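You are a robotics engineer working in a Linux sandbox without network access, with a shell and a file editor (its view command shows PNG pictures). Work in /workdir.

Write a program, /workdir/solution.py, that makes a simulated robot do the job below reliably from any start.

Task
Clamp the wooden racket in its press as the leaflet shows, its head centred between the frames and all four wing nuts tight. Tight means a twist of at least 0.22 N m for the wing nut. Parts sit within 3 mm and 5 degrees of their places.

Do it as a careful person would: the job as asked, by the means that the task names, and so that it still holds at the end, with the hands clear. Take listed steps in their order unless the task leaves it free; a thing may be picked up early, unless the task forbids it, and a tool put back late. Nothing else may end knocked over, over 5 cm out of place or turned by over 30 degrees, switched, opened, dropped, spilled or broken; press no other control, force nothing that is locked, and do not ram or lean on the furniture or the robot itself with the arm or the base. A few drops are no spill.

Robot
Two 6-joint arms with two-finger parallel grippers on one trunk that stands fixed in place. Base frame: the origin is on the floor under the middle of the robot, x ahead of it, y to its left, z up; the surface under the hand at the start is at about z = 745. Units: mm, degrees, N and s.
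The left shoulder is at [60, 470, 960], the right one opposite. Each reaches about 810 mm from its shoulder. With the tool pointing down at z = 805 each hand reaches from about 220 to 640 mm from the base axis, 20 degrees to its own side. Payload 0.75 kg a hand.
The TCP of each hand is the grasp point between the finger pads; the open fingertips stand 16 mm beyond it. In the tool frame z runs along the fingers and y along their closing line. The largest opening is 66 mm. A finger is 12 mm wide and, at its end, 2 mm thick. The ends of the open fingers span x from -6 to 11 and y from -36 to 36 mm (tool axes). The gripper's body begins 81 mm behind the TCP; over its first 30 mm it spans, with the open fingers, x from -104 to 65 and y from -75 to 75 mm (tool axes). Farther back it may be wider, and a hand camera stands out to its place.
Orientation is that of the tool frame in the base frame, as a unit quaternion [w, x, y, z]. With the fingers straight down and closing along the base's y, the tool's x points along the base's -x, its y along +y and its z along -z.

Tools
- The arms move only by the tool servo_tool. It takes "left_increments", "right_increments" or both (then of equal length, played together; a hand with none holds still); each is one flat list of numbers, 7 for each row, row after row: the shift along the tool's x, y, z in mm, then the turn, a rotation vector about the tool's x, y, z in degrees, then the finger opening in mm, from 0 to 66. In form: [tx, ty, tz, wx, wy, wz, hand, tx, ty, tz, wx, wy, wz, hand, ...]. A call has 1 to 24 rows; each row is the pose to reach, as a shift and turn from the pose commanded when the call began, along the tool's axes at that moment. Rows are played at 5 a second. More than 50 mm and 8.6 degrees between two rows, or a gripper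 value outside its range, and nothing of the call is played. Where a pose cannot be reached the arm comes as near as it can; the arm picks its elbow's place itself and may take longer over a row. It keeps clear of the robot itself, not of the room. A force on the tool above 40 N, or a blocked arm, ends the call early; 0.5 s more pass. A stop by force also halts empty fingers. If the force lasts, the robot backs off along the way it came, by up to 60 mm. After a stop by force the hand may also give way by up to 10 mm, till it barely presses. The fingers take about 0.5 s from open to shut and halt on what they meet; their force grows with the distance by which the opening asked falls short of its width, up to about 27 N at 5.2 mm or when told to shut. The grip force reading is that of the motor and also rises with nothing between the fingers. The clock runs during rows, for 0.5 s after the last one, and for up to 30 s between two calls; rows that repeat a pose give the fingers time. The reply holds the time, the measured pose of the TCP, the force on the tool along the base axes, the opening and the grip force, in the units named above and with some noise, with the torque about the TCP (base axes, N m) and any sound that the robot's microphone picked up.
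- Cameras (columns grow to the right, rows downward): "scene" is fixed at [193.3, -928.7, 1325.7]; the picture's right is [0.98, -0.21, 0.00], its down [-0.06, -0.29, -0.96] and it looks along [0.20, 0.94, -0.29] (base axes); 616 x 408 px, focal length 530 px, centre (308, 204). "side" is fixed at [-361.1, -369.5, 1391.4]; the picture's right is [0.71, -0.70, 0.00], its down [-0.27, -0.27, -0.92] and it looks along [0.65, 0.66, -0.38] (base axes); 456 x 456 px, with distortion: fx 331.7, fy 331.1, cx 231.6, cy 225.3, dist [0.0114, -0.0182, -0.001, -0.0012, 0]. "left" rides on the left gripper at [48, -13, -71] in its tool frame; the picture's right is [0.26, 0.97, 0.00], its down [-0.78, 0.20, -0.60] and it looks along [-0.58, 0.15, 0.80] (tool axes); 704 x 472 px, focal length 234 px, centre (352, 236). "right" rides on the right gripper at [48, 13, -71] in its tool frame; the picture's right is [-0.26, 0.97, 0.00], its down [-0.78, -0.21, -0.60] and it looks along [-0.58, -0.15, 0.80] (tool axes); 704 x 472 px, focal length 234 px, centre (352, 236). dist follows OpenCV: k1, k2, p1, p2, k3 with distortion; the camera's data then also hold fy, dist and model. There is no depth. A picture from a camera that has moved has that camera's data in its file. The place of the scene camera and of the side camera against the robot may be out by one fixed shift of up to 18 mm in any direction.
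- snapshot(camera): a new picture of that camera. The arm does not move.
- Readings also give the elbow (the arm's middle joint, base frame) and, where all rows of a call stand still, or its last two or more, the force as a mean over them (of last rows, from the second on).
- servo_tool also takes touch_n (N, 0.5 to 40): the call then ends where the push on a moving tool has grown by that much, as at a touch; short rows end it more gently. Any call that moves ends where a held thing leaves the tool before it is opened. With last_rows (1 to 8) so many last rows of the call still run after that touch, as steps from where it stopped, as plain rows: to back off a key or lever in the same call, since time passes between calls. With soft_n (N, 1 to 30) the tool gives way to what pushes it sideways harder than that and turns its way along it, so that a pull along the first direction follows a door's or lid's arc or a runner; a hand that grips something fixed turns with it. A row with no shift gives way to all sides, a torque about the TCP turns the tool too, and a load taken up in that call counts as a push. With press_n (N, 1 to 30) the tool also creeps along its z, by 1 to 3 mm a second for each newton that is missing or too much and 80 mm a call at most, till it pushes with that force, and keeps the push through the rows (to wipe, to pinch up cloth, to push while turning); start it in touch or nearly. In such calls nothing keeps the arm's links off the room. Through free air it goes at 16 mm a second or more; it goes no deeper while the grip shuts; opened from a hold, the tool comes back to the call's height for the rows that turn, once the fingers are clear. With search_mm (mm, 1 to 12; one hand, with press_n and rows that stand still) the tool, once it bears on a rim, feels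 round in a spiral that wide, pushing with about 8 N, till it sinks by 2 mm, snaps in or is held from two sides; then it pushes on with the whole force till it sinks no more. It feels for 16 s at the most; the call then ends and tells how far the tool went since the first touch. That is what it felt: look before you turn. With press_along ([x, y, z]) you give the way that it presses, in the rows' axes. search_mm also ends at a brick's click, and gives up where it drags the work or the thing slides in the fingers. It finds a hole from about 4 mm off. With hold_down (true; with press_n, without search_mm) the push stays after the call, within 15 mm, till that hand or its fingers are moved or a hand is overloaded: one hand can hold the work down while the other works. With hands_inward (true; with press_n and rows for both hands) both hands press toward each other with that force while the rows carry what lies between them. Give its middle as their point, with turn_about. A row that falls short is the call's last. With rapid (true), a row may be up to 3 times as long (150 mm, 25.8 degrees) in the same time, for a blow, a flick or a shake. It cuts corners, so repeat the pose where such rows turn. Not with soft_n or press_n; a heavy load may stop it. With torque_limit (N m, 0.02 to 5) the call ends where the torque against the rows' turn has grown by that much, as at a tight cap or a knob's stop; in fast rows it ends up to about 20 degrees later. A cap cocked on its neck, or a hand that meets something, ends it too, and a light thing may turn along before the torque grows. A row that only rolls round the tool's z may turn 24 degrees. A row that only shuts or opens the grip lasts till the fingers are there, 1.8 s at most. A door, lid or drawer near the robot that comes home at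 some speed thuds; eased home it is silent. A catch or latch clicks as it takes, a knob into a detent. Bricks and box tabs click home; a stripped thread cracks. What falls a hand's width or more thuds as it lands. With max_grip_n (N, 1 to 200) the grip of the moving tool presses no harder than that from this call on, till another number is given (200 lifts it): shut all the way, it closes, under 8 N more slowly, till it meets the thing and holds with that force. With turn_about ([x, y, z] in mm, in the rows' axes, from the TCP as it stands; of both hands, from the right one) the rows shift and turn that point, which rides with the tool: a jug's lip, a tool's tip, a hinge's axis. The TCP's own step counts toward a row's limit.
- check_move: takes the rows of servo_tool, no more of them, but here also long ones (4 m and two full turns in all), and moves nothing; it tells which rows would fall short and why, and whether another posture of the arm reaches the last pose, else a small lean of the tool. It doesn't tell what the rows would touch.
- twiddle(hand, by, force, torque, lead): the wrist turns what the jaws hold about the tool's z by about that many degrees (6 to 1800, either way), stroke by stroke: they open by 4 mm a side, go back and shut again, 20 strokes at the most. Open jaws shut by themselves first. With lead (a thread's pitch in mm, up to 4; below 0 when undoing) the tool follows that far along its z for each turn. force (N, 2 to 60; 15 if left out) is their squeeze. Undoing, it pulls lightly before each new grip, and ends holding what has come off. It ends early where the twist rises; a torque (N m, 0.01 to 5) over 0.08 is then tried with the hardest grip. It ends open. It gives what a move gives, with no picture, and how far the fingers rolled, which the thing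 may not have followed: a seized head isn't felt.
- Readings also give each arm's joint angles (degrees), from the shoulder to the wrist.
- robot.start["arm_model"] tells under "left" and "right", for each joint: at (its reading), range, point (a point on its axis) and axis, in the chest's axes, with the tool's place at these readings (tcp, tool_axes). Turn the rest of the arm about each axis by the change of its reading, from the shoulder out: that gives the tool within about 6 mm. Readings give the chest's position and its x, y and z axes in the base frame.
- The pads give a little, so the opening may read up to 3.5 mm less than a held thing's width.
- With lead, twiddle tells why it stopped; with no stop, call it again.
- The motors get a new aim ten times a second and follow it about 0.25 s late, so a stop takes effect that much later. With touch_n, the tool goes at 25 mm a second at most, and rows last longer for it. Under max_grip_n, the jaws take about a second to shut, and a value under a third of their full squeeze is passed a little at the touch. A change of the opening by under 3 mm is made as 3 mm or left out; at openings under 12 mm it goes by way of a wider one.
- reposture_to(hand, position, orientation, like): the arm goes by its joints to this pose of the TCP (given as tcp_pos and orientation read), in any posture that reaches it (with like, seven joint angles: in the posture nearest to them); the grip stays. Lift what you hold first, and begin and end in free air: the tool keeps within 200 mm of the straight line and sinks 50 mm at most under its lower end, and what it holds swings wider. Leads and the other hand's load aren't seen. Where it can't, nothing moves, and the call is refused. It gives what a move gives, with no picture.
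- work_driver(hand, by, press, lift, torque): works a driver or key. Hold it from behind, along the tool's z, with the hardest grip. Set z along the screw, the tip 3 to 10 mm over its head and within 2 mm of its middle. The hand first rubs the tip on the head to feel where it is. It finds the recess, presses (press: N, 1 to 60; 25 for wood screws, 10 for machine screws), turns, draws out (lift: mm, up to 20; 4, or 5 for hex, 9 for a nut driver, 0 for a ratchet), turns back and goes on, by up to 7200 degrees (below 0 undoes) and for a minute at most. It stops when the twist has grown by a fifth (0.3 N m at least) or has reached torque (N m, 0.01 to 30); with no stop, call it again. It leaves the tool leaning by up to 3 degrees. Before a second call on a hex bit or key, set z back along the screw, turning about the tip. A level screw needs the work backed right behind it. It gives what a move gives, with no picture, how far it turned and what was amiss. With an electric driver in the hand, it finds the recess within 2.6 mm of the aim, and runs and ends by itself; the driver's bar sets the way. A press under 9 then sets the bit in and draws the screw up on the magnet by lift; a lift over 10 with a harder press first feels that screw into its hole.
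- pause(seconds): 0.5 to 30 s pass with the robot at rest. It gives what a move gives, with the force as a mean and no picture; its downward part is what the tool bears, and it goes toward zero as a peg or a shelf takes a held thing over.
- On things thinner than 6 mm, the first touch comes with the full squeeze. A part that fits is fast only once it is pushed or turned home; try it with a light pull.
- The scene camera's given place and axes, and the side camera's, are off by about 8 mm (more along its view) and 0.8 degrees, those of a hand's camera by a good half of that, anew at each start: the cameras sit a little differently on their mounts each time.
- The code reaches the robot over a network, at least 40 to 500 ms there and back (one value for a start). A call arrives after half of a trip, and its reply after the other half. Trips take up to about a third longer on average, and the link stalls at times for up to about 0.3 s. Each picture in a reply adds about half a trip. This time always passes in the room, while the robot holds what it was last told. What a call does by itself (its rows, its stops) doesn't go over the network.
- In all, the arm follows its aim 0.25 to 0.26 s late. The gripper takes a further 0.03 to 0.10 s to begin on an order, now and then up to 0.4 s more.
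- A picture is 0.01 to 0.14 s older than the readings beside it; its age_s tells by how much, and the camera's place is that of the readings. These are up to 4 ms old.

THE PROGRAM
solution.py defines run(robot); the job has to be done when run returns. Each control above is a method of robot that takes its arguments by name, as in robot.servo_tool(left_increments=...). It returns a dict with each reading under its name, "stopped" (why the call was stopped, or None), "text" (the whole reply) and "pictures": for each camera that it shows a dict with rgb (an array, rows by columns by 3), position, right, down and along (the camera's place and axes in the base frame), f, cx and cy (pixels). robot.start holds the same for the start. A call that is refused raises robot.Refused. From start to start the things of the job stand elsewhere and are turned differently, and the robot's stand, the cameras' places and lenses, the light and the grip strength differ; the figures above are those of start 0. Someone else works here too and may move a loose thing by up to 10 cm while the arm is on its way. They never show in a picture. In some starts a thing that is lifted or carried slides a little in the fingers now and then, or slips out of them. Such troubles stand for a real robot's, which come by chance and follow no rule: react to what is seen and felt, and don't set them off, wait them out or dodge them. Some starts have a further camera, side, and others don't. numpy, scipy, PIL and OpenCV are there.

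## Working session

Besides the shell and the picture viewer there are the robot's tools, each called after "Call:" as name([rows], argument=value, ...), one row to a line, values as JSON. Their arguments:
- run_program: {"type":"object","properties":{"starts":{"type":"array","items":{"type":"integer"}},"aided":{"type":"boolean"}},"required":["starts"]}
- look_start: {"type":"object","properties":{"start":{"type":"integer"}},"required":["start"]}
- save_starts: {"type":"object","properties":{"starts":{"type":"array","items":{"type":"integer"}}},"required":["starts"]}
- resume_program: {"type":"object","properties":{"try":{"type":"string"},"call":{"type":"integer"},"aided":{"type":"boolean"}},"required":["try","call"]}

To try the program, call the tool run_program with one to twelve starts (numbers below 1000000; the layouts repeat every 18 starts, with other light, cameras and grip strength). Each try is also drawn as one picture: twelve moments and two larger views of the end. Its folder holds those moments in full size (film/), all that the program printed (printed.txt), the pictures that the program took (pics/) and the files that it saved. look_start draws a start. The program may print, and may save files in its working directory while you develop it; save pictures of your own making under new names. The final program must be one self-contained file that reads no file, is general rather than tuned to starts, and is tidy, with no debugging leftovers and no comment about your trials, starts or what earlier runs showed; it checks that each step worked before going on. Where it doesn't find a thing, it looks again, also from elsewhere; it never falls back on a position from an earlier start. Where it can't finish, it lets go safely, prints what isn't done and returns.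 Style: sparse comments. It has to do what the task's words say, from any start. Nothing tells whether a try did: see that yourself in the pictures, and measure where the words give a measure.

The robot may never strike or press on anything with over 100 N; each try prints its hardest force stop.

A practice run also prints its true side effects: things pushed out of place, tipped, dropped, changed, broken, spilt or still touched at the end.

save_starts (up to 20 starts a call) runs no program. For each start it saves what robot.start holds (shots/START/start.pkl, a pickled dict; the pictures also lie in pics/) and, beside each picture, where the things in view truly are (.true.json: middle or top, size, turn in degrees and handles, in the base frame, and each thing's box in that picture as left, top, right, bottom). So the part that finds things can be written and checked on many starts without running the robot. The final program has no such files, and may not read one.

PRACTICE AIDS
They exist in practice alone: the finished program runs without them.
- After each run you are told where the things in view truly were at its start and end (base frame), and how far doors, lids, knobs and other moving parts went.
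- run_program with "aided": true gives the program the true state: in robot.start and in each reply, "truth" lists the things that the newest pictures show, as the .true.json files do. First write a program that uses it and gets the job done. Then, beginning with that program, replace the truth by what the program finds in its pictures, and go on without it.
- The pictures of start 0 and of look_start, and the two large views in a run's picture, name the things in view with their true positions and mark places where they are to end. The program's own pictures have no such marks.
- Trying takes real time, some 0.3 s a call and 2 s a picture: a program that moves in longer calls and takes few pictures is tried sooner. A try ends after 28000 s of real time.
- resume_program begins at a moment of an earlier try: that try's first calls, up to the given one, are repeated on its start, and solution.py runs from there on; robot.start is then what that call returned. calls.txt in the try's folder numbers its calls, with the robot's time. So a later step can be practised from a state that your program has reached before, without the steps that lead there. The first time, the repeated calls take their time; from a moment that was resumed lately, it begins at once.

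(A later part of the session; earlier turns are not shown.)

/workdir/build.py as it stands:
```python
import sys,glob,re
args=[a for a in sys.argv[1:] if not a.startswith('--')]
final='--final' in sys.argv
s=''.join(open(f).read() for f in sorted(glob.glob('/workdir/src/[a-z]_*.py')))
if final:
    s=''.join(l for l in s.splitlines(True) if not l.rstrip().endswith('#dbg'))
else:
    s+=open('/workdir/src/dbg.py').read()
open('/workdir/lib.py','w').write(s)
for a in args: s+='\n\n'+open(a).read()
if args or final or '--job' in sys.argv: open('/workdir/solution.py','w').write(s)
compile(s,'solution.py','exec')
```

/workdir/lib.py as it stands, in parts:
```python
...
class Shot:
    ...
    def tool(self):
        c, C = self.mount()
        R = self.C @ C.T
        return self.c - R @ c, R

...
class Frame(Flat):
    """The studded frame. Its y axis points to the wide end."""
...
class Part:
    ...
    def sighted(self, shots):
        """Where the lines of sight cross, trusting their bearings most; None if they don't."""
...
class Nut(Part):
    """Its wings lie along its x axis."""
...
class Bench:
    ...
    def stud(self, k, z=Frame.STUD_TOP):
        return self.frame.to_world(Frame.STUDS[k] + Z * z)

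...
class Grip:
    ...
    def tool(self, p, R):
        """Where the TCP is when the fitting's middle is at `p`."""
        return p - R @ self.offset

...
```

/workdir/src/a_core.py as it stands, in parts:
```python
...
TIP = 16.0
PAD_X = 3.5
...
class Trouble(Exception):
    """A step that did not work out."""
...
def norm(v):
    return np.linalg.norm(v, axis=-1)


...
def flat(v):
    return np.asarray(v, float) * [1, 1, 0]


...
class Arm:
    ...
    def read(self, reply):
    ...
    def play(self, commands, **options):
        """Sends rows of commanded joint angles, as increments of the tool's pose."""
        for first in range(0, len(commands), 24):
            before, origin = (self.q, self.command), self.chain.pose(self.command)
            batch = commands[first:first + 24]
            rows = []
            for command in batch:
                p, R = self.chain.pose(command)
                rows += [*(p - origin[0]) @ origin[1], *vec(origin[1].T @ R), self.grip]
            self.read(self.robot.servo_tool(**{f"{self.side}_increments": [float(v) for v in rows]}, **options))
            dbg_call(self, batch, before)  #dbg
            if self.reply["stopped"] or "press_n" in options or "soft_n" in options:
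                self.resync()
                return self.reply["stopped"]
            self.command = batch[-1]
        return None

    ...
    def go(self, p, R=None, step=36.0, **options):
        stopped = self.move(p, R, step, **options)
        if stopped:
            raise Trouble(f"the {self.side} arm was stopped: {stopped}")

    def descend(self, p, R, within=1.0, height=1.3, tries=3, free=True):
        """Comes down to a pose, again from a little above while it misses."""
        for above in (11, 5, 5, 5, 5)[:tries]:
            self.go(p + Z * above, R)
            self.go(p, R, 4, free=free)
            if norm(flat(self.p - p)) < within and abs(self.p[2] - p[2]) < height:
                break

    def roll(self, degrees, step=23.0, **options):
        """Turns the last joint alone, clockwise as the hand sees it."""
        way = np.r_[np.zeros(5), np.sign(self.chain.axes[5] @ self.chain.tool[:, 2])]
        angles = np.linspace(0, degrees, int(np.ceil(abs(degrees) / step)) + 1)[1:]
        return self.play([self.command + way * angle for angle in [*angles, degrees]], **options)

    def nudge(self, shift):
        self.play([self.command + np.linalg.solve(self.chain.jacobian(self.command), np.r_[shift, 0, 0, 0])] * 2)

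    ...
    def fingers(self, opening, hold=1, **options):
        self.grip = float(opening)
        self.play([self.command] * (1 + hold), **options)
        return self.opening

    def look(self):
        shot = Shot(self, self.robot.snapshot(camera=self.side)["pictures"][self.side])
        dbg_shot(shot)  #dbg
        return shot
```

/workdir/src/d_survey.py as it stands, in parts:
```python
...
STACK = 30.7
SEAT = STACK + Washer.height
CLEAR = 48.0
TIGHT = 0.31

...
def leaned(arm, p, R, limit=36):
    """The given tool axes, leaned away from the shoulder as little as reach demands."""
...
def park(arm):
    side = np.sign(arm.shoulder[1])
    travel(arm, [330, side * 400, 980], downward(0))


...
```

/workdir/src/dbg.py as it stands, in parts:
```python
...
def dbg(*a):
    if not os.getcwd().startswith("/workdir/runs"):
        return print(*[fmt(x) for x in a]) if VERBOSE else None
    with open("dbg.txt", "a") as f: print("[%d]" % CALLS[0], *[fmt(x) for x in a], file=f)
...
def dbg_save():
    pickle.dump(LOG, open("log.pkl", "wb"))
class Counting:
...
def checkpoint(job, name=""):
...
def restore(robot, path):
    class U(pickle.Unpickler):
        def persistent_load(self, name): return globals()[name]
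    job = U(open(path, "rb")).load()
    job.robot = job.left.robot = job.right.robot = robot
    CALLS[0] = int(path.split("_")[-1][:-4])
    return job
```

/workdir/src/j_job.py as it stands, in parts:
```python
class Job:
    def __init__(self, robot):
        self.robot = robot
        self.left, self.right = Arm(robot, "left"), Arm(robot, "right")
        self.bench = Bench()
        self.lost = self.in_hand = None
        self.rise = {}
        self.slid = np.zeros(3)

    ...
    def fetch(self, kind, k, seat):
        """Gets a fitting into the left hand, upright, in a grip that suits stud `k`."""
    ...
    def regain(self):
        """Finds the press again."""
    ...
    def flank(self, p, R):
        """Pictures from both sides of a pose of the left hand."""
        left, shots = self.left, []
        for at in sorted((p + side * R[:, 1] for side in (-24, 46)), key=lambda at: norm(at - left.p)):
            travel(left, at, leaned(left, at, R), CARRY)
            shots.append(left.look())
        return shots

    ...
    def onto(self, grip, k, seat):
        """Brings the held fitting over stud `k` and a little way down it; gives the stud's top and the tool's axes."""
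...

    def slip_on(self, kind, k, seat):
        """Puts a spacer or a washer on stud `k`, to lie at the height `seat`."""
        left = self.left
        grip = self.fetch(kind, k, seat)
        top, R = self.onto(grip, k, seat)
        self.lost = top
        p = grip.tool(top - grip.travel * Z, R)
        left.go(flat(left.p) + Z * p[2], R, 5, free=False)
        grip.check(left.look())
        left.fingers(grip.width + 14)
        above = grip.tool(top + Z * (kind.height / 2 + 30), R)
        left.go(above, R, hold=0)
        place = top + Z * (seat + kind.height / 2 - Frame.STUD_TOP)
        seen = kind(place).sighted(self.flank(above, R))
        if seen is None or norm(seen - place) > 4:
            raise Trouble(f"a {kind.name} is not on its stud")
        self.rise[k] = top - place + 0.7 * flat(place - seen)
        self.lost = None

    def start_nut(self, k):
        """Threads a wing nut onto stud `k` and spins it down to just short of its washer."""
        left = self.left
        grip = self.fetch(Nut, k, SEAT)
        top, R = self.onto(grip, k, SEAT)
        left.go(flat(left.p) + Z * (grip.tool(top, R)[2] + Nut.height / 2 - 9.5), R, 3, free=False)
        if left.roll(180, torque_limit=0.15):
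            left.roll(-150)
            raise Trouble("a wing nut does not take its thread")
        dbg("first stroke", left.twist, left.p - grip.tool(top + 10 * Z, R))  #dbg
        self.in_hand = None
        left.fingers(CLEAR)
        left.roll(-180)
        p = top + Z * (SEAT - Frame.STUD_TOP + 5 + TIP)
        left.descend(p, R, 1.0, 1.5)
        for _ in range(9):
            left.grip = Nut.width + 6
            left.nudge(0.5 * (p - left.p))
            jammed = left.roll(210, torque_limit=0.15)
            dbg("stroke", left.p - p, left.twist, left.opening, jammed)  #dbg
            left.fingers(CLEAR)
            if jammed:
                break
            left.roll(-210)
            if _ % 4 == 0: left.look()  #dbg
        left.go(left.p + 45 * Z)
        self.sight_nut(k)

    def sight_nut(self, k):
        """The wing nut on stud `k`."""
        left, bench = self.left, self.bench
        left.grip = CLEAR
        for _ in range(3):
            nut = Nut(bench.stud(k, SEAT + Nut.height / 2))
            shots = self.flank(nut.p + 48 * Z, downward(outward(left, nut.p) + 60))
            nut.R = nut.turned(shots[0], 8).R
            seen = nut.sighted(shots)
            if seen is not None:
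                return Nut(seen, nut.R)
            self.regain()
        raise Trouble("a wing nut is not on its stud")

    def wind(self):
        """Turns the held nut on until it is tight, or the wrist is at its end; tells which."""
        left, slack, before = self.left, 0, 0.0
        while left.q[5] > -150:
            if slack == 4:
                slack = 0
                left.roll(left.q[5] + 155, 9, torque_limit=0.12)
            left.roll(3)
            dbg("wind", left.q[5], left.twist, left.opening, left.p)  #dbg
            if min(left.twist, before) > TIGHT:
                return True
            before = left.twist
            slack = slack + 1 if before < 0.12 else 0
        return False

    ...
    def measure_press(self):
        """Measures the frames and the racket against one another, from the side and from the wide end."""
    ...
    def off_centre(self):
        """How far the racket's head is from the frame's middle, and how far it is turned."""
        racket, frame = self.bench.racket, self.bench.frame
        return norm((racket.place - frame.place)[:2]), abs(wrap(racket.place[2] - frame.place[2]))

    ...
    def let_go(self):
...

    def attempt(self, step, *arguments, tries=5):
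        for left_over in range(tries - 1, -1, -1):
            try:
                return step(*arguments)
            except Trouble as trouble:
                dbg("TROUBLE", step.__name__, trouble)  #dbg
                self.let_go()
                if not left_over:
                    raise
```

```bash
cd /workdir
python3 - <<'EOF'
p='src/j_job.py'; s=open(p).read()
a=s.index('    def slip_on(self'); b=s.index('    def sight_nut(self')
s=s[:a]+'''    def seated(self, kind, k, seat, R):
        """Whether a spacer or a washer shows on stud `k`."""
        left, top = self.left, self.tops[k]
        place = top + Z * (seat + kind.height / 2 - Frame.STUD_TOP)
        seen = kind(place).sighted(self.flank(top + Z * (kind.height / 2 + 30) - R @ [PAD_X, 0, 12], R))
        if seen is None or norm(seen - place) > 4:
            return False
        self.rise[k] = top - place + 0.7 * flat(place - seen)
        return True

    def slip_on(self, kind, k, seat):
        """Puts a spacer or a washer on stud `k`, to lie at the height `seat`."""
        left = self.left
        grip = self.fetch(kind, k, seat)
        top, R = self.onto(grip, k, seat)
        self.lost = self.tops[k] = top
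        p = grip.tool(top - grip.travel * Z, R)
        left.go(flat(left.p) + Z * p[2], R, 5, free=False)
        left.look()  #dbg
        self.in_hand = None
        left.fingers(grip.width + 14)
        left.go(grip.tool(top + Z * (kind.height / 2 + 30), R), R, hold=0)
        if not self.seated(kind, k, seat, R):
            self.regain()
            self.tops[k] = self.bench.stud(k)
            if not self.seated(kind, k, seat, R):
                raise Trouble(f"a {kind.name} is not on its stud")
        self.lost = None

    def start_nut(self, k):
        """Threads a wing nut onto stud `k` and spins it down to just short of its washer."""
        left = self.left
        grip = self.fetch(Nut, k, SEAT)
        top, R = self.onto(grip, k, SEAT)
        left.go(flat(left.p) + Z * (grip.tool(top, R)[2] + Nut.height / 2 - 9.5), R, 3, free=False)
        if left.roll(180, torque_limit=0.2):
            left.roll(-150)
            raise Trouble("a wing nut does not take its thread")
        dbg("first stroke", left.twist, left.p - grip.tool(top + 10 * Z, R))  #dbg
        self.in_hand, self.lost = None, top
        left.fingers(CLEAR)
        left.roll(-180)
        p = top + Z * (SEAT - Frame.STUD_TOP + 5 + TIP)
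        left.descend(p, R, 1.0, 1.5)
        for _ in range(9):
            left.grip = Nut.width + 6
            left.nudge(0.5 * (p - left.p))
            jammed = left.roll(210, torque_limit=0.15)
            dbg("stroke", left.p - p, left.twist, left.opening, jammed)  #dbg
            left.fingers(CLEAR)
            if jammed:
                break
            left.roll(-210)
        left.go(left.p + 45 * Z, leaned(left, left.p + 45 * Z, R))
        self.sight_nut(k)
        self.lost = None

'''+s[b:]
s=s.replace("        self.rise = {}\n","        self.tops, self.rise = {}, {}\n")
s=s.replace("if min(left.twist, before) > TIGHT:","if min(left.twist, before) > TIGHT or left.twist > 1.4 * TIGHT:")
s=s.replace('''                left.go(left.p + 45 * Z)
                return
''','''                left.go(left.p + 45 * Z)
                return
''')
a=s.index('    def attempt(self')
s=s[:a]+'''    def attempt(self, step, *arguments, tries=5):
        for left_over in range(tries - 1, -1, -1):
            try:
                return step(*arguments)
            except Exception as trouble:
                dbg("TROUBLE", step.__name__, trouble if isinstance(trouble, Trouble) else traceback.format_exc())  #dbg
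                self.let_go()
                if not left_over:
                    raise

    def check_result(self):
        self.measure_press()
        off, turned = self.off_centre()
        if off > 2.8 or turned > 4:
            raise Trouble(f"the racket's head is {off:.1f} mm and {turned:.1f} degrees off")

    def plan(self):
        """The steps of the job, each with its name."""
        studs, crosswise = range(4), (0, 3, 1, 2)
        return [("finding the parts", self.survey),
                *[("the spacers", self.slip_on, Spacer, k, Frame.THICK) for k in studs],
                ("the racket", self.fit_racket),
                ("the top frame", self.lay_top),
                ("the washers", self.bring_in_reach),
                ("the washers", self.centre_racket, 1.2),
                *[("the washers", self.slip_on, Washer, k, STACK) for k in studs],
                *[("the wing nuts", self.start_nut, k) for k in studs],
                ("tightening", self.centre_racket, 1.5),
                *[("tightening", self.tighten, k) for k in crosswise * 2],
                ("sliding the press back", self.slide_back),
                ("the last check", self.check_result)]

    def withdraw(self):
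        for arm in (self.left, self.right):
            try:
                park(arm)
            except Trouble as trouble:
                print(f"The {arm.side} hand is not parked: {trouble}.")


def run(robot):
    robot = Counting(robot)  #dbg
    job = Job(robot)
    job = dbg_resume(job, robot)  #dbg
    steps = job.plan()
    for index, (_, step, *arguments) in enumerate(steps):
        if index < job.done: continue  #dbg
        try:
            job.attempt(step, *arguments)
        except Exception as trouble:
            print(f"Gave up, as {trouble}. Not done: {', '.join(dict.fromkeys(name for name, *_ in steps[index:]))}.")
            checkpoint(job, "fail")  #dbg
            break
        job.done = index + 1; checkpoint(job, "%d %s" % (index, step.__name__)); dbg_save()  #dbg
        if job.done == STOP: break  #dbg
    job.withdraw()
    dbg_save()  #dbg
'''
open(p,'w').write(s)
p='src/d_survey.py'; s=open(p).read()
s=s.replace("TIGHT = 0.31","TIGHT = 0.33")
open(p,'w').write(s)
p='src/dbg.py'; s=open(p).read()
s+='''RESUME, STOP = None, None
def dbg_resume(job, robot):
    job.done = 0
    return restore(robot, RESUME) if RESUME else job
'''
open(p,'w').write(s)
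p='src/a_core.py'; s=open(p).read()
s=s.replace('''            self.read(self.robot.servo_tool(**{f"{self.side}_increments": [float(v) for v in rows]}, **options))
''','''            try:
                self.read(self.robot.servo_tool(**{f"{self.side}_increments": [float(v) for v in rows]}, **options))
            except self.robot.Refused as refusal:
                raise Trouble(f"a move was refused ({refusal})")
''')
open(p,'w').write(s)
EOF
python3 build.py --job
```

```text
(no output)
```

Call:
run_program(starts=[0,1,2,3,5,7,9,10,12,13,16,17], aided=true)

```text
start 0: the program ran to its end; ended at 818 s after 495 calls; force stops 0; side effects: none; picture: runs/032_start0/film.png
truly, at the start (base frame, mm): studded press frame middle [531.0, 320.0, 768.0], turned -90.0 degrees; wooden racket middle [381.0, 436.0, 756.0], turned -90.0 degrees; top press frame middle [630.0, 680.0, 759.0], turned -89.0 degrees; black spacer middle [511.0, 23.0, 750.0], turned -54.0 degrees; steel washer middle [376.0, 42.0, 763.0], turned 87.0 degrees; black spacer middle [328.0, 27.0, 759.0], turned 45.0 degrees; steel washer middle [372.0, -14.0, 763.0], turned 87.0 degrees; black spacer middle [505.0, -34.0, 750.0], turned -88.0 degrees; steel washer middle [369.0, -69.0, 763.0], turned 87.0 degrees; black spacer middle [532.0, -111.0, 750.0], turned -14.0 degrees; steel washer middle [366.0, -125.0, 763.0], turned 87.0 degrees; wing nut middle [433.0, 39.0, 764.0], turned 177.0 degrees; wing nut middle [430.0, -17.0, 764.0], turned 177.0 degrees; wing nut middle [427.0, -73.0, 764.0], turned 177.0 degrees; wing nut middle [443.0, -137.0, 761.0], turned -76.0 degrees; fittings board middle [371.0, -41.0, 753.0], turned -93.0 degrees
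truly, at the end (base frame, mm): studded press frame middle [531.0, 321.0, 768.0], turned -90.0 degrees; wooden racket middle [381.0, 436.0, 756.0], turned -90.0 degrees; top press frame middle [630.0, 680.0, 759.0], turned -89.0 degrees; black spacer middle [630.0, 439.0, 760.0], turned -17.0 degrees; steel washer middle [381.0, 44.0, 763.0], turned 86.0 degrees; black spacer middle [607.0, 204.0, 760.0], turned 34.0 degrees; steel washer middle [377.0, -12.0, 763.0], turned 86.0 degrees; black spacer middle [434.0, 439.0, 760.0], turned -20.0 degrees; steel washer middle [373.0, -68.0, 763.0], turned 86.0 degrees; black spacer middle [316.0, -42.0, 759.0], turned -134.0 degrees; steel washer middle [369.0, -123.0, 763.0], turned 87.0 degrees; wing nut middle [439.0, 40.0, 764.0], turned 177.0 degrees; wing nut middle [434.0, -16.0, 764.0], turned 176.0 degrees; wing nut middle [431.0, -72.0, 764.0], turned 177.0 degrees; wing nut middle [446.0, -133.0, 761.0], turned -75.0 degrees; white butt cap middle [521.0, -489.0, 760.0], turned -90.0 degrees
Gave up, as a stud does not show. Not done: the spacers, the racket, the top frame, the washers, the wing nuts, tightening, sliding the press back, the last check.

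start 1: the program ran to its end; ended at 2812 s after 1633 calls; force stops 0; side effects: none; picture: runs/032_start1/film.png
truly, at the start (base frame, mm): studded press frame middle [535.0, 168.0, 768.0], turned -89.0 degrees; wooden racket middle [382.0, 280.0, 756.0], turned -89.0 degrees; top press frame middle [700.0, 502.0, 759.0], turned -101.0 degrees; black spacer middle [319.0, -149.0, 759.0], turned -166.0 degrees; steel washer middle [376.0, -111.0, 763.0], turned 90.0 degrees; black spacer middle [500.0, -238.0, 750.0], turned 159.0 degrees; steel washer middle [376.0, -167.0, 763.0], turned 90.0 degrees; black spacer middle [316.0, -223.0, 759.0], turned 90.0 degrees; steel washer middle [376.0, -223.0, 763.0], turned 90.0 degrees; black spacer middle [333.0, -286.0, 759.0], turned 111.0 degrees; steel washer middle [376.0, -279.0, 763.0], turned 90.0 degrees; wing nut middle [434.0, -111.0, 764.0], turned -180.0 degrees; wing nut middle [434.0, -167.0, 764.0], turned 180.0 degrees; wing nut middle [442.0, -215.0, 761.0], turned 171.0 degrees; wing nut middle [434.0, -279.0, 764.0], turned 180.0 degrees; fittings board middle [376.0, -195.0, 753.0], turned -90.0 degrees
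truly, at the end (base frame, mm): studded press frame middle [530.0, 169.0, 768.0], turned -90.0 degrees; wooden racket middle [528.0, -36.0, 760.0], turned -90.0 degrees; top press frame middle [529.0, 171.0, 780.0], turned -90.0 degrees; black spacer middle [628.0, 287.0, 760.0], turned -111.0 degrees; steel washer middle [627.0, 287.0, 777.0], turned 160.0 degrees; black spacer middle [607.0, 51.0, 760.0], turned -117.0 degrees; steel washer middle [432.0, 288.0, 777.0], turned 85.0 degrees; black spacer middle [433.0, 287.0, 760.0], turned 137.0 degrees; steel washer middle [606.0, 51.0, 777.0], turned 90.0 degrees; black spacer middle [453.0, 51.0, 760.0], turned 147.0 degrees; steel washer middle [452.0, 52.0, 777.0], turned 44.0 degrees; wing nut middle [628.0, 287.0, 788.0], turned 113.0 degrees; wing nut middle [432.0, 288.0, 788.0], turned -176.0 degrees; wing nut middle [452.0, 52.0, 789.0], turned -116.0 degrees; wing nut middle [606.0, 51.0, 789.0], turned -167.0 degrees; fittings board middle [374.0, -195.0, 753.0], turned -90.0 degrees

start 2: the program ran to its end; ended at 1673 s after 949 calls; force stops 0; side effects: none; picture: runs/032_start2/film.png
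truly, at the start (base frame, mm): studded press frame middle [510.0, 258.0, 768.0], turned -91.0 degrees; wooden racket middle [362.0, 376.0, 756.0], turned -91.0 degrees; top press frame middle [698.0, 599.0, 759.0], turned -80.0 degrees; black spacer middle [319.0, -180.0, 759.0], turned -130.0 degrees; steel washer middle [357.0, -10.0, 763.0], turned 91.0 degrees; black spacer middle [485.0, -100.0, 750.0], turned -60.0 degrees; steel washer middle [358.0, -66.0, 763.0], turned 91.0 degrees; black spacer middle [487.0, -20.0, 750.0], turned 152.0 degrees; steel washer middle [360.0, -122.0, 763.0], turned 91.0 degrees; black spacer middle [522.0, -143.0, 750.0], turned -120.0 degrees; steel washer middle [361.0, -178.0, 763.0], turned 91.0 degrees; wing nut middle [418.0, -22.0, 761.0], turned 145.0 degrees; wing nut middle [416.0, -64.0, 764.0], turned -179.0 degrees; wing nut middle [418.0, -120.0, 764.0], turned -179.0 degrees; wing nut middle [419.0, -176.0, 764.0], turned -179.0 degrees; fittings board middle [359.0, -94.0, 753.0], turned -89.0 degrees
truly, at the end (base frame, mm): studded press frame middle [489.0, 340.0, 768.0], turned -92.0 degrees; wooden racket middle [485.0, 134.0, 760.0], turned -91.0 degrees; top press frame middle [488.0, 341.0, 780.0], turned -92.0 degrees; black spacer middle [408.0, 224.0, 760.0], turned -91.0 degrees; steel washer middle [590.0, 454.0, 777.0], turned 177.0 degrees; black spacer middle [395.0, 461.0, 760.0], turned 2.0 degrees; steel washer middle [395.0, 460.0, 777.0], turned 177.0 degrees; black spacer middle [591.0, 455.0, 760.0], turned -176.0 degrees; steel washer middle [562.0, 220.0, 777.0], turned -62.0 degrees; black spacer middle [562.0, 220.0, 760.0], turned -44.0 degrees; steel washer middle [408.0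, 225.0, 777.0], turned 128.0 degrees; wing nut middle [419.0, -25.0, 761.0], turned 145.0 degrees; wing nut middle [591.0, 455.0, 790.0], turned -68.0 degrees; wing nut middle [395.0, 461.0, 790.0], turned -69.0 degrees; wing nut middle [563.0, 220.0, 790.0], turned -101.0 degrees; red scrap tray middle [541.0, -425.0, 759.0], turned -90.0 degrees
Gave up, as no wing nut could be taken. Not done: the wing nuts, tightening, sliding the press back, the last check.

start 3: the program ran to its end; ended at 1163 s after 549 calls; force stops 0; side effects: none; picture: runs/032_start3/film.png
truly, at the start (base frame, mm): studded press frame middle [470.0, 164.0, 768.0], turned -91.0 degrees; wooden racket middle [322.0, 283.0, 756.0], turned -91.0 degrees; top press frame middle [601.0, 472.0, 759.0], turned -99.0 degrees; black spacer middle [285.0, -167.0, 759.0], turned -18.0 degrees; steel washer middle [331.0, -127.0, 763.0], turned 93.0 degrees; black spacer middle [426.0, -128.0, 759.0], turned 64.0 degrees; steel washer middle [334.0, -183.0, 763.0], turned 93.0 degrees; black spacer middle [281.0, -268.0, 759.0], turned 124.0 degrees; steel washer middle [337.0, -239.0, 763.0], turned 93.0 degrees; black spacer middle [477.0, -181.0, 750.0], turned 49.0 degrees; steel washer middle [340.0, -295.0, 763.0], turned 93.0 degrees; wing nut middle [389.0, -124.0, 764.0], turned -177.0 degrees; wing nut middle [392.0, -180.0, 764.0], turned -177.0 degrees; wing nut middle [395.0, -236.0, 764.0], turned -177.0 degrees; wing nut middle [398.0, -292.0, 764.0], turned -177.0 degrees; fittings board middle [336.0, -211.0, 753.0], turned -87.0 degrees
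truly, at the end (base frame, mm): studded press frame middle [471.0, 163.0, 768.0], turned -91.0 degrees; wooden racket middle [468.0, -23.0, 760.0], turned -91.0 degrees; top press frame middle [601.0, 472.0, 759.0], turned -99.0 degrees; black spacer middle [571.0, 278.0, 760.0], turned -107.0 degrees; steel washer middle [344.0, -118.0, 763.0], turned 93.0 degrees; black spacer middle [375.0, 282.0, 760.0], turned 71.0 degrees; steel washer middle [347.0, -173.0, 763.0], turned 93.0 degrees; black spacer middle [546.0, 44.0, 760.0], turned 149.0 degrees; steel washer middle [349.0, -229.0, 763.0], turned 92.0 degrees; black spacer middle [392.0, 46.0, 760.0], turned -15.0 degrees; steel washer middle [349.0, -287.0, 763.0], turned 94.0 degrees; wing nut middle [401.0, -115.0, 764.0], turned -177.0 degrees; wing nut middle [404.0, -171.0, 764.0], turned -177.0 degrees; wing nut middle [407.0, -226.0, 764.0], turned -177.0 degrees; wing nut middle [408.0, -283.0, 764.0], turned -177.0 degrees; fittings board middle [348.0, -202.0, 753.0], turned -87.0 degrees
Gave up, as the racket was not found. Not done: the racket, the top frame, the washers, the wing nuts, tightening, sliding the press back, the last check.

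start 5: the program ran to its end; ended at 881 s after 481 calls; force stops 0; side effects: none; picture: runs/032_start5/film.png
truly, at the start (base frame, mm): studded press frame middle [471.0, 312.0, 768.0], turned -91.0 degrees; wooden racket middle [324.0, 432.0, 756.0], turned -91.0 degrees; top press frame middle [571.0, 635.0, 759.0], turned -90.0 degrees; black spacer middle [290.0, 29.0, 759.0], turned 3.0 degrees; steel washer middle [326.0, 39.0, 763.0], turned 90.0 degrees; black spacer middle [462.0, 15.0, 750.0], turned -136.0 degrees; steel washer middle [326.0, -17.0, 763.0], turned 90.0 degrees; black spacer middle [279.0, -15.0, 759.0], turned -156.0 degrees; steel washer middle [326.0, -73.0, 763.0], turned 90.0 degrees; black spacer middle [467.0, -45.0, 750.0], turned 99.0 degrees; steel washer middle [326.0, -129.0, 763.0], turned 90.0 degrees; wing nut middle [406.0, 33.0, 761.0], turned -134.0 degrees; wing nut middle [402.0, -27.0, 761.0], turned 113.0 degrees; wing nut middle [384.0, -73.0, 764.0], turned 180.0 degrees; wing nut middle [384.0, -129.0, 764.0], turned 180.0 degrees; fittings board middle [326.0, -45.0, 753.0], turned -90.0 degrees
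truly, at the end (base frame, mm): studded press frame middle [470.0, 313.0, 768.0], turned -91.0 degrees; wooden racket middle [469.0, 107.0, 760.0], turned -91.0 degrees; top press frame middle [475.0, 317.0, 806.0], turned -91.0 degrees; black spacer middle [392.0, 196.0, 760.0], turned 35.0 degrees; steel washer middle [328.0, 39.0, 763.0], turned 90.0 degrees; black spacer middle [374.0, 432.0, 760.0], turned -131.0 degrees; steel washer middle [328.0, -18.0, 763.0], turned 90.0 degrees; black spacer middle [570.0, 428.0, 760.0], turned -73.0 degrees; steel washer middle [328.0, -74.0, 763.0], turned 90.0 degrees; black spacer middle [545.0, 194.0, 760.0], turned 130.0 degrees; steel washer middle [328.0, -130.0, 763.0], turned 90.0 degrees; wing nut middle [410.0, 33.0, 761.0], turned -133.0 degrees; wing nut middle [403.0, -26.0, 761.0], turned 113.0 degrees; wing nut middle [386.0, -74.0, 764.0], turned 180.0 degrees; wing nut middle [386.0, -130.0, 764.0], turned 180.0 degrees; red scrap tray middle [491.0, -375.0, 759.0], turned -90.0 degrees
Gave up, as the top frame was not found. Not done: the top frame, the washers, the wing nuts, tightening, sliding the press back, the last check.

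start 7: the program ran to its end; ended at 485 s after 232 calls; force stops 0; side effects: none; picture: runs/032_start7/film.png
truly, at the start (base frame, mm): studded press frame middle [510.0, 311.0, 768.0], turned -90.0 degrees; wooden racket middle [360.0, 426.0, 756.0], turned -90.0 degrees; top press frame middle [714.0, 633.0, 759.0], turned -92.0 degrees; black spacer middle [317.0, -4.0, 759.0], turned -20.0 degrees; steel washer middle [374.0, 23.0, 763.0], turned 94.0 degrees; black spacer middle [534.0, -55.0, 750.0], turned -81.0 degrees; steel washer middle [378.0, -33.0, 763.0], turned 94.0 degrees; black spacer middle [345.0, -114.0, 759.0], turned 107.0 degrees; steel washer middle [382.0, -89.0, 763.0], turned 94.0 degrees; black spacer middle [325.0, -54.0, 759.0], turned -146.0 degrees; steel washer middle [386.0, -144.0, 763.0], turned 94.0 degrees; wing nut middle [416.0, 13.0, 761.0], turned 151.0 degrees; wing nut middle [436.0, -28.0, 764.0], turned -176.0 degrees; wing nut middle [440.0, -84.0, 764.0], turned -176.0 degrees; wing nut middle [444.0, -140.0, 764.0], turned -176.0 degrees; fittings board middle [380.0, -61.0, 753.0], turned -86.0 degrees
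truly, at the end (base frame, mm): studded press frame middle [509.0, 311.0, 768.0], turned -90.0 degrees; wooden racket middle [360.0, 426.0, 756.0], turned -90.0 degrees; top press frame middle [714.0, 633.0, 759.0], turned -92.0 degrees; black spacer middle [336.0, 18.0, 759.0], turned -8.0 degrees; steel washer middle [373.0, 22.0, 763.0], turned 95.0 degrees; black spacer middle [586.0, 194.0, 760.0], turned -39.0 degrees; steel washer middle [377.0, -34.0, 763.0], turned 95.0 degrees; black spacer middle [410.0, 429.0, 760.0], turned 115.0 degrees; steel washer middle [382.0, -90.0, 763.0], turned 95.0 degrees; black spacer middle [606.0, 429.0, 760.0], turned -91.0 degrees; steel washer middle [386.0, -146.0, 763.0], turned 95.0 degrees; wing nut middle [417.0, 11.0, 761.0], turned 151.0 degrees; wing nut middle [435.0, -30.0, 764.0], turned -176.0 degrees; wing nut middle [440.0, -86.0, 764.0], turned -176.0 degrees; wing nut middle [444.0, -141.0, 764.0], turned -176.0 degrees; white butt cap middle [521.0, -489.0, 760.0], turned -90.0 degrees
Gave up, as the left arm was stopped: stopped in row 4 (left hand): the held thing left the tool; the commanded pose is now the measured one. Not done: the spacers, the racket, the top frame, the washers, the wing nuts, tightening, sliding the press back, the last check.

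start 9: the program ran to its end; ended at 815 s after 465 calls; force stops 0; side effects: none; picture: runs/032_start9/film.png
truly, at the start (base frame, mm): studded press frame middle [524.0, 266.0, 768.0], turned -89.0 degrees; wooden racket middle [373.0, 380.0, 756.0], turned -89.0 degrees; top press frame middle [638.0, 607.0, 759.0], turned -80.0 degrees; black spacer middle [475.0, -22.0, 755.0], turned 124.0 degrees; steel washer middle [373.0, -21.0, 763.0], turned 95.0 degrees; black spacer middle [318.0, -64.0, 759.0], turned 109.0 degrees; steel washer middle [378.0, -77.0, 763.0], turned 95.0 degrees; black spacer middle [518.0, -38.0, 750.0], turned 86.0 degrees; steel washer middle [383.0, -133.0, 763.0], turned 95.0 degrees; black spacer middle [328.0, -194.0, 759.0], turned 95.0 degrees; steel washer middle [388.0, -189.0, 763.0], turned 95.0 degrees; wing nut middle [431.0, -16.0, 764.0], turned -175.0 degrees; wing nut middle [444.0, -74.0, 761.0], turned 56.0 degrees; wing nut middle [441.0, -128.0, 764.0], turned -175.0 degrees; wing nut middle [465.0, -176.0, 761.0], turned -47.0 degrees; fittings board middle [381.0, -105.0, 753.0], turned -85.0 degrees
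truly, at the end (base frame, mm): studded press frame middle [525.0, 265.0, 768.0], turned -90.0 degrees; wooden racket middle [373.0, 380.0, 756.0], turned -89.0 degrees; top press frame middle [638.0, 607.0, 759.0], turned -80.0 degrees; black spacer middle [427.0, 382.0, 760.0], turned -89.0 degrees; steel washer middle [373.0, -22.0, 763.0], turned 95.0 degrees; black spacer middle [623.0, 384.0, 760.0], turned 159.0 degrees; steel washer middle [377.0, -78.0, 763.0], turned 95.0 degrees; black spacer middle [603.0, 148.0, 760.0], turned 136.0 degrees; steel washer middle [383.0, -133.0, 763.0], turned 95.0 degrees; black spacer middle [306.0, 53.0, 750.0], turned 41.0 degrees; steel washer middle [388.0, -189.0, 763.0], turned 95.0 degrees; wing nut middle [430.0, -16.0, 764.0], turned -175.0 degrees; wing nut middle [442.0, -76.0, 761.0], turned 56.0 degrees; wing nut middle [441.0, -128.0, 764.0], turned -175.0 degrees; wing nut middle [463.0, -175.0, 761.0], turned -47.0 degrees; red scrap tray middle [541.0, -425.0, 759.0], turned -90.0 degrees
Gave up, as a stud does not show. Not done: the spacers, the racket, the top frame, the washers, the wing nuts, tightening, sliding the press back, the last check.

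start 10: the program ran to its end; ended at 2168 s after 1201 calls; force stops 0; side effects: none; picture: runs/032_start10/film.png
truly, at the start (base frame, mm): studded press frame middle [531.0, 153.0, 768.0], turned -90.0 degrees; wooden racket middle [381.0, 269.0, 756.0], turned -90.0 degrees; top press frame middle [663.0, 498.0, 759.0], turned -78.0 degrees; black spacer middle [517.0, -195.0, 750.0], turned -41.0 degrees; steel washer middle [376.0, -111.0, 763.0], turned 90.0 degrees; black spacer middle [316.0, -167.0, 759.0], turned 90.0 degrees; steel washer middle [376.0, -167.0, 763.0], turned 90.0 degrees; black spacer middle [496.0, -110.0, 750.0], turned 109.0 degrees; steel washer middle [376.0, -223.0, 763.0], turned 90.0 degrees; black spacer middle [316.0, -279.0, 759.0], turned 90.0 degrees; steel washer middle [376.0, -279.0, 763.0], turned 90.0 degrees; wing nut middle [434.0, -111.0, 764.0], turned -180.0 degrees; wing nut middle [451.0, -185.0, 761.0], turned 116.0 degrees; wing nut middle [434.0, -223.0, 764.0], turned -180.0 degrees; wing nut middle [434.0, -279.0, 764.0], turned -180.0 degrees; fittings board middle [376.0, -195.0, 753.0], turned -90.0 degrees
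truly, at the end (base frame, mm): studded press frame middle [500.0, 341.0, 768.0], turned -92.0 degrees; wooden racket middle [496.0, 136.0, 760.0], turned -91.0 degrees; top press frame middle [501.0, 342.0, 780.0], turned -91.0 degrees; black spacer middle [575.0, 221.0, 760.0], turned 36.0 degrees; steel washer middle [602.0, 457.0, 777.0], turned 161.0 degrees; black spacer middle [602.0, 456.0, 760.0], turned 145.0 degrees; steel washer middle [406.0, 461.0, 777.0], turned 89.0 degrees; black spacer middle [406.0, 462.0, 760.0], turned 158.0 degrees; steel washer middle [575.0, 220.0, 777.0], turned 89.0 degrees; black spacer middle [421.0, 225.0, 760.0], turned 133.0 degrees; steel washer middle [421.0, 225.0, 777.0], turned 69.0 degrees; wing nut middle [602.0, 456.0, 790.0], turned 113.0 degrees; wing nut middle [450.0, -184.0, 761.0], turned 116.0 degrees; wing nut middle [406.0, 462.0, 790.0], turned 111.0 degrees; wing nut middle [574.0, 221.0, 790.0], turned 88.0 degrees; fittings board middle [376.0, -196.0, 753.0], turned -90.0 degrees
Gave up, as no wing nut could be taken. Not done: the wing nuts, tightening, sliding the press back, the last check.

start 12: the program ran to its end; ended at 1726 s after 953 calls; force stops 0; side effects: none; picture: runs/032_start12/film.png
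truly, at the start (base frame, mm): studded press frame middle [531.0, 270.0, 768.0], turned -90.0 degrees; wooden racket middle [381.0, 386.0, 756.0], turned -90.0 degrees; top press frame middle [651.0, 590.0, 759.0], turned -96.0 degrees; black spacer middle [316.0, -11.0, 759.0], turned 90.0 degrees; steel washer middle [376.0, -11.0, 763.0], turned 90.0 degrees; black spacer middle [480.0, -38.0, 754.0], turned -162.0 degrees; steel washer middle [376.0, -67.0, 763.0], turned 90.0 degrees; black spacer middle [534.0, -161.0, 750.0], turned 143.0 degrees; steel washer middle [376.0, -123.0, 763.0], turned 90.0 degrees; black spacer middle [316.0, -179.0, 759.0], turned 90.0 degrees; steel washer middle [376.0, -179.0, 763.0], turned 90.0 degrees; wing nut middle [434.0, -11.0, 764.0], turned -180.0 degrees; wing nut middle [434.0, -67.0, 764.0], turned -180.0 degrees; wing nut middle [421.0, -101.0, 761.0], turned -10.0 degrees; wing nut middle [434.0, -179.0, 764.0], turned -180.0 degrees; fittings board middle [376.0, -95.0, 753.0], turned -90.0 degrees
truly, at the end (base frame, mm): studded press frame middle [506.0, 349.0, 768.0], turned -90.0 degrees; wooden racket middle [505.0, 143.0, 760.0], turned -90.0 degrees; top press frame middle [505.0, 350.0, 780.0], turned -90.0 degrees; black spacer middle [604.0, 466.0, 760.0], turned 142.0 degrees; steel washer middle [582.0, 231.0, 777.0], turned 163.0 degrees; black spacer middle [408.0, 467.0, 760.0], turned -38.0 degrees; steel washer middle [605.0, 466.0, 777.0], turned 179.0 degrees; black spacer middle [582.0, 231.0, 760.0], turned -159.0 degrees; steel washer middle [408.0, 467.0, 777.0], turned 105.0 degrees; black spacer middle [429.0, 231.0, 760.0], turned 126.0 degrees; steel washer middle [582.0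, 231.0, 780.0], turned 138.0 degrees; wing nut middle [434.0, -11.0, 764.0], turned 180.0 degrees; wing nut middle [434.0, -67.0, 764.0], turned 180.0 degrees; wing nut middle [418.0, -101.0, 761.0], turned -10.0 degrees; wing nut middle [434.0, -179.0, 764.0], turned 180.0 degrees; red scrap tray middle [541.0, -425.0, 759.0], turned -90.0 degrees
Gave up, as no further washer was found. Not done: the washers, the wing nuts, tightening, sliding the press back, the last check.

start 13: the program ran to its end; ended at 730 s after 351 calls; force stops 3, the hardest at 45 N; side effects: none; picture: runs/032_start13/film.png
truly, at the start (base frame, mm): studded press frame middle [458.0, 218.0, 768.0], turned -89.0 degrees; wooden racket middle [307.0, 333.0, 756.0], turned -89.0 degrees; top press frame middle [598.0, 540.0, 759.0], turned -74.0 degrees; black spacer middle [427.0, -67.0, 755.0], turned 15.0 degrees; steel washer middle [326.0, -61.0, 763.0], turned 90.0 degrees; black spacer middle [480.0, -94.0, 750.0], turned 161.0 degrees; steel washer middle [326.0, -117.0, 763.0], turned 90.0 degrees; black spacer middle [281.0, -130.0, 759.0], turned -175.0 degrees; steel washer middle [326.0, -173.0, 763.0], turned 90.0 degrees; black spacer middle [475.0, -148.0, 750.0], turned 176.0 degrees; steel washer middle [326.0, -229.0, 763.0], turned 90.0 degrees; wing nut middle [384.0, -61.0, 764.0], turned -180.0 degrees; wing nut middle [375.0, -135.0, 761.0], turned -126.0 degrees; wing nut middle [384.0, -173.0, 764.0], turned 180.0 degrees; wing nut middle [376.0, -238.0, 761.0], turned -89.0 degrees; fittings board middle [326.0, -145.0, 753.0], turned -90.0 degrees
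truly, at the end (base frame, mm): studded press frame middle [458.0, 218.0, 768.0], turned -89.0 degrees; wooden racket middle [319.0, 309.0, 756.0], turned -86.0 degrees; top press frame middle [598.0, 540.0, 759.0], turned -74.0 degrees; black spacer middle [359.0, 335.0, 760.0], turned 149.0 degrees; steel washer middle [325.0, -61.0, 763.0], turned 90.0 degrees; black spacer middle [536.0, 102.0, 760.0], turned -145.0 degrees; steel washer middle [325.0, -117.0, 763.0], turned 90.0 degrees; black spacer middle [554.0, 337.0, 760.0], turned -115.0 degrees; steel washer middle [325.0, -173.0, 763.0], turned 90.0 degrees; black spacer middle [262.0, 136.0, 750.0], turned -130.0 degrees; steel washer middle [325.0, -229.0, 763.0], turned 90.0 degrees; wing nut middle [383.0, -61.0, 764.0], turned -180.0 degrees; wing nut middle [373.0, -137.0, 761.0], turned -125.0 degrees; wing nut middle [383.0, -173.0, 764.0], turned -180.0 degrees; wing nut middle [375.0, -236.0, 761.0], turned -89.0 degrees; red scrap tray middle [491.0, -475.0, 759.0], turned -90.0 degrees
Gave up, as a stud does not show. Not done: the spacers, the racket, the top frame, the washers, the wing nuts, tightening, sliding the press back, the last check.

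start 16: the program ran to its end; ended at 2153 s after 1215 calls; force stops 0; side effects: none; picture: runs/032_start16/film.png
truly, at the start (base frame, mm): studded press frame middle [531.0, 220.0, 768.0], turned -90.0 degrees; wooden racket middle [381.0, 336.0, 756.0], turned -90.0 degrees; top press frame middle [663.0, 570.0, 759.0], turned -97.0 degrees; black spacer middle [515.0, -144.0, 750.0], turned 127.0 degrees; steel washer middle [377.0, -73.0, 763.0], turned 87.0 degrees; black spacer middle [472.0, -185.0, 755.0], turned 78.0 degrees; steel washer middle [374.0, -129.0, 763.0], turned 87.0 degrees; black spacer middle [318.0, -80.0, 759.0], turned -132.0 degrees; steel washer middle [371.0, -185.0, 763.0], turned 87.0 degrees; black spacer middle [519.0, -65.0, 750.0], turned -114.0 degrees; steel washer middle [368.0, -241.0, 763.0], turned 87.0 degrees; wing nut middle [435.0, -77.0, 764.0], turned 177.0 degrees; wing nut middle [432.0, -132.0, 764.0], turned 177.0 degrees; wing nut middle [429.0, -188.0, 764.0], turned 177.0 degrees; wing nut middle [426.0, -244.0, 764.0], turned 177.0 degrees; fittings board middle [372.0, -157.0, 753.0], turned -93.0 degrees
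truly, at the end (base frame, mm): studded press frame middle [508.0, 374.0, 768.0], turned -90.0 degrees; wooden racket middle [507.0, 170.0, 760.0], turned -90.0 degrees; top press frame middle [506.0, 376.0, 780.0], turned -90.0 degrees; wing nut middle [435.0, -77.0, 764.0], turned 177.0 degrees; wing nut middle [431.0, -133.0, 764.0], turned 177.0 degrees; wing nut middle [428.0, -189.0, 764.0], turned 177.0 degrees; wing nut middle [425.0, -245.0, 764.0], turned 177.0 degrees; red scrap tray middle [541.0, -475.0, 759.0], turned -90.0 degrees; fittings board middle [372.0, -158.0, 753.0], turned -93.0 degrees; white butt cap middle [521.0, -589.0, 760.0], turned -90.0 degrees
Gave up, as no further washer was found. Not done: the washers, the wing nuts, tightening, sliding the press back, the last check.

start 17: the program ran to its end; ended at 1283 s after 664 calls; force stops 0; side effects: none; picture: runs/032_start17/film.png
truly, at the start (base frame, mm): studded press frame middle [520.0, 214.0, 768.0], turned -89.0 degrees; wooden racket middle [369.0, 328.0, 756.0], turned -89.0 degrees; top press frame middle [683.0, 524.0, 759.0], turned -76.0 degrees; black spacer middle [512.0, -161.0, 750.0], turned -23.0 degrees; steel washer middle [376.0, -61.0, 763.0], turned 90.0 degrees; black spacer middle [318.0, -140.0, 759.0], turned 62.0 degrees; steel washer middle [376.0, -117.0, 763.0], turned 90.0 degrees; black spacer middle [323.0, -213.0, 759.0], turned 75.0 degrees; steel washer middle [376.0, -173.0, 763.0], turned 90.0 degrees; black spacer middle [512.0, -119.0, 750.0], turned 90.0 degrees; steel washer middle [376.0, -229.0, 763.0], turned 90.0 degrees; wing nut middle [424.0, -80.0, 761.0], turned 0.0 degrees; wing nut middle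 [425.0, -134.0, 761.0], turned 108.0 degrees; wing nut middle [434.0, -173.0, 764.0], turned 180.0 degrees; wing nut middle [434.0, -229.0, 764.0], turned 180.0 degrees; fittings board middle [376.0, -145.0, 753.0], turned -90.0 degrees
truly, at the end (base frame, mm): studded press frame middle [507.0, 383.0, 768.0], turned -90.0 degrees; wooden racket middle [510.0, 177.0, 760.0], turned -89.0 degrees; top press frame middle [507.0, 384.0, 780.0], turned -89.0 degrees; black spacer middle [585.0, 266.0, 760.0], turned 23.0 degrees; steel washer middle [409.0, 500.0, 777.0], turned -179.0 degrees; black spacer middle [605.0, 501.0, 760.0], turned 109.0 degrees; steel washer middle [605.0, 502.0, 777.0], turned 154.0 degrees; black spacer middle [432.0, 264.0, 760.0], turned 112.0 degrees; steel washer middle [408.0, 500.0, 780.0], turned 170.0 degrees; black spacer middle [408.0, 500.0, 760.0], turned 105.0 degrees; steel washer middle [585.0, 265.0, 777.0], turned 142.0 degrees; wing nut middle [426.0, -80.0, 761.0], turned 0.0 degrees; wing nut middle [426.0, -136.0, 761.0], turned 108.0 degrees; wing nut middle [434.0, -173.0, 764.0], turned -180.0 degrees; wing nut middle [434.0, -229.0, 764.0], turned -180.0 degrees; red scrap tray middle [541.0, -475.0, 759.0], turned -90.0 degrees
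Gave up, as the washer is no longer there. Not done: the washers, the wing nuts, tightening, sliding the press back, the last check.
```

```bash
cd /workdir
for r in runs/032_start*; do echo "== ${r#runs/032_}: $(grep TROUBLE $r/dbg.txt | sed 's/TROUBLE //; s/slip_on //; s/start_nut //; s/the //g; s/ does not/-not/' | cut -c1-45 | tr '\n' ';' | cut -c1-420)"; done
```

```text
== start0: [119] spacer is not in fingers;[219] left hand cannot reach [611. 195. 782.];[241] a stud is out of reach;[320] a stud-not show;[335] spacer is no longer there;[379] a stud-not show;[431] a stud-not show;[485] a stud-not show;
== start1: [273] a stud-not show;[352] a stud-not show;[402] a stud-not show;[1094] wing nut is not in fingers;
== start10: [270] left hand cannot reach [446.  27. 778.];[300] a stud is out of reach;[386] a stud-not show;[1119] no wing nut could be taken;[1139] no wing nut could be taken;[1159] no wing nut could be taken;[1179] no wing nut could be taken;[1199] no wing nut could be taken;
== start12: [611] no further washer was found;[696] no further washer was found;[781] no further washer was found;[866] no further washer was found;[951] no further washer was found;
== start13: [181] spacer has turned in fingers;[276] left arm was stopped: stopped in row 7 ;[282] left arm was stopped: stopped in row 8 ;[285] spacer-not lie as it seemed;[300] spacer is not in fingers;[341] a stud-not show;
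== start16: [176] spacer has turned in fingers;[196] spacer has turned in fingers;[216] spacer has turned in fingers;[345] a stud-not show;[374] spacer is not in fingers;[398] spacer is no longer there;[675] a washer is not on its stud;[873] no further washer was found;[958] no further washer was found;[1043] no further washer was found;[1128] no further washer was found;[1213] no further washer was found;
== start17: [335] fit_racket racket was not found;[573] washer is no longer there;[592] washer is no longer there;[611] washer is no longer there;[640] washer is no longer there;[659] washer is no longer there;
== start2: [867] no wing nut could be taken;[887] no wing nut could be taken;[907] no wing nut could be taken;[927] no wing nut could be taken;[947] no wing nut could be taken;
== start3: [177] a stud-not show;[421] a stud-not show;[491] fit_racket racket was not found;[505] fit_racket racket was not found;[519] fit_racket racket was not found;[533] fit_racket racket was not found;[547] fit_racket racket was not found;
== start5: [167] spacer is not in fingers;[311] lay_top racket-not show in press;[392] lay_top top frame-not go onto studs;[434] lay_top top frame is not in fingers;[459] lay_top top frame was not found;[479] lay_top top frame was not found;
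== start7: [49] spacer is no longer there;[149] spacer is not in fingers;[227] a stud-not show;
== start9: [187] left hand cannot reach [602. 140. 783.];[255] spacer is not in fingers;[287] spacer is not in fingers;[359] a stud-not show;[409] a stud-not show;[455] a stud-not show;
```

```bash
cd /workdir && g() { sed 's/  */ /g;s/\[ /[/g;s/ \]/]/g' runs/032_start$1/dbg.txt | awk -v a=$2 -v b=$3 '{n=substr($1,2)+0} n>=a&&n<=b' | grep -vE "${4:-^$}" | cut -c1-${W:-130}; }; declare -f g > g.sh; g 0 180 322 'track|candidate|scan|close|shut|held|stage'; grep -h "\] stud " runs/032*/dbg.txt | awk '{print $NF}' | sort -n | awk '{a[NR]=$1} END{for(i=1;i<=10;i++) printf "%s ",a[int(NR*i/10)]; print NR}'
```

```text
[215] stud [0.89 -0. 0.] 0.46
[215] stud [0.99 -0.47 0.] 0.47
[215] sighted [0.7 -0.03 0.5] 0.09
[219] onto spacer 2 0 [-0.18 -0.04 2.22] [-0.44 0.37 -7.91]
[219] TROUBLE slip_on the left hand cannot reach [611. 195. 782.]
[241] TROUBLE slip_on a stud is out of reach
[261] stud [0.47 0.46 0.] 0.47
[261] stud [0.2 0.42 0.] 0.48
[261] sighted [0.19 0.44 0.22] 0.04
[267] onto spacer 2 0 [-0.21 -0.05 2.53] [0.79 0.5 -5.99]
[275] spacer [0.84 1.1 0.] 0.62
[275] spacer [0.49 -0.01 0.] 0.57
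[275] sighted [-0.15 0.99 1.86] 0.49
[275] CHECKPOINT 3 slip_on clock 460.00 cpu 20.12
[296] stud [-0.77 2.42 0.] 0.53
[296] stud [-5.36 4.11 0.] 0.20
[303] stud [-2.57 4.53 0.] 0.21
[310] stud [-2.61 4.57 0.] 0.23
[317] stud [-1.63 1.64 0.] 0.21
[320] TROUBLE slip_on a stud does not show
0.30 0.39 0.43 0.47 0.52 0.56 0.58 0.61 0.65 0.73 304
```

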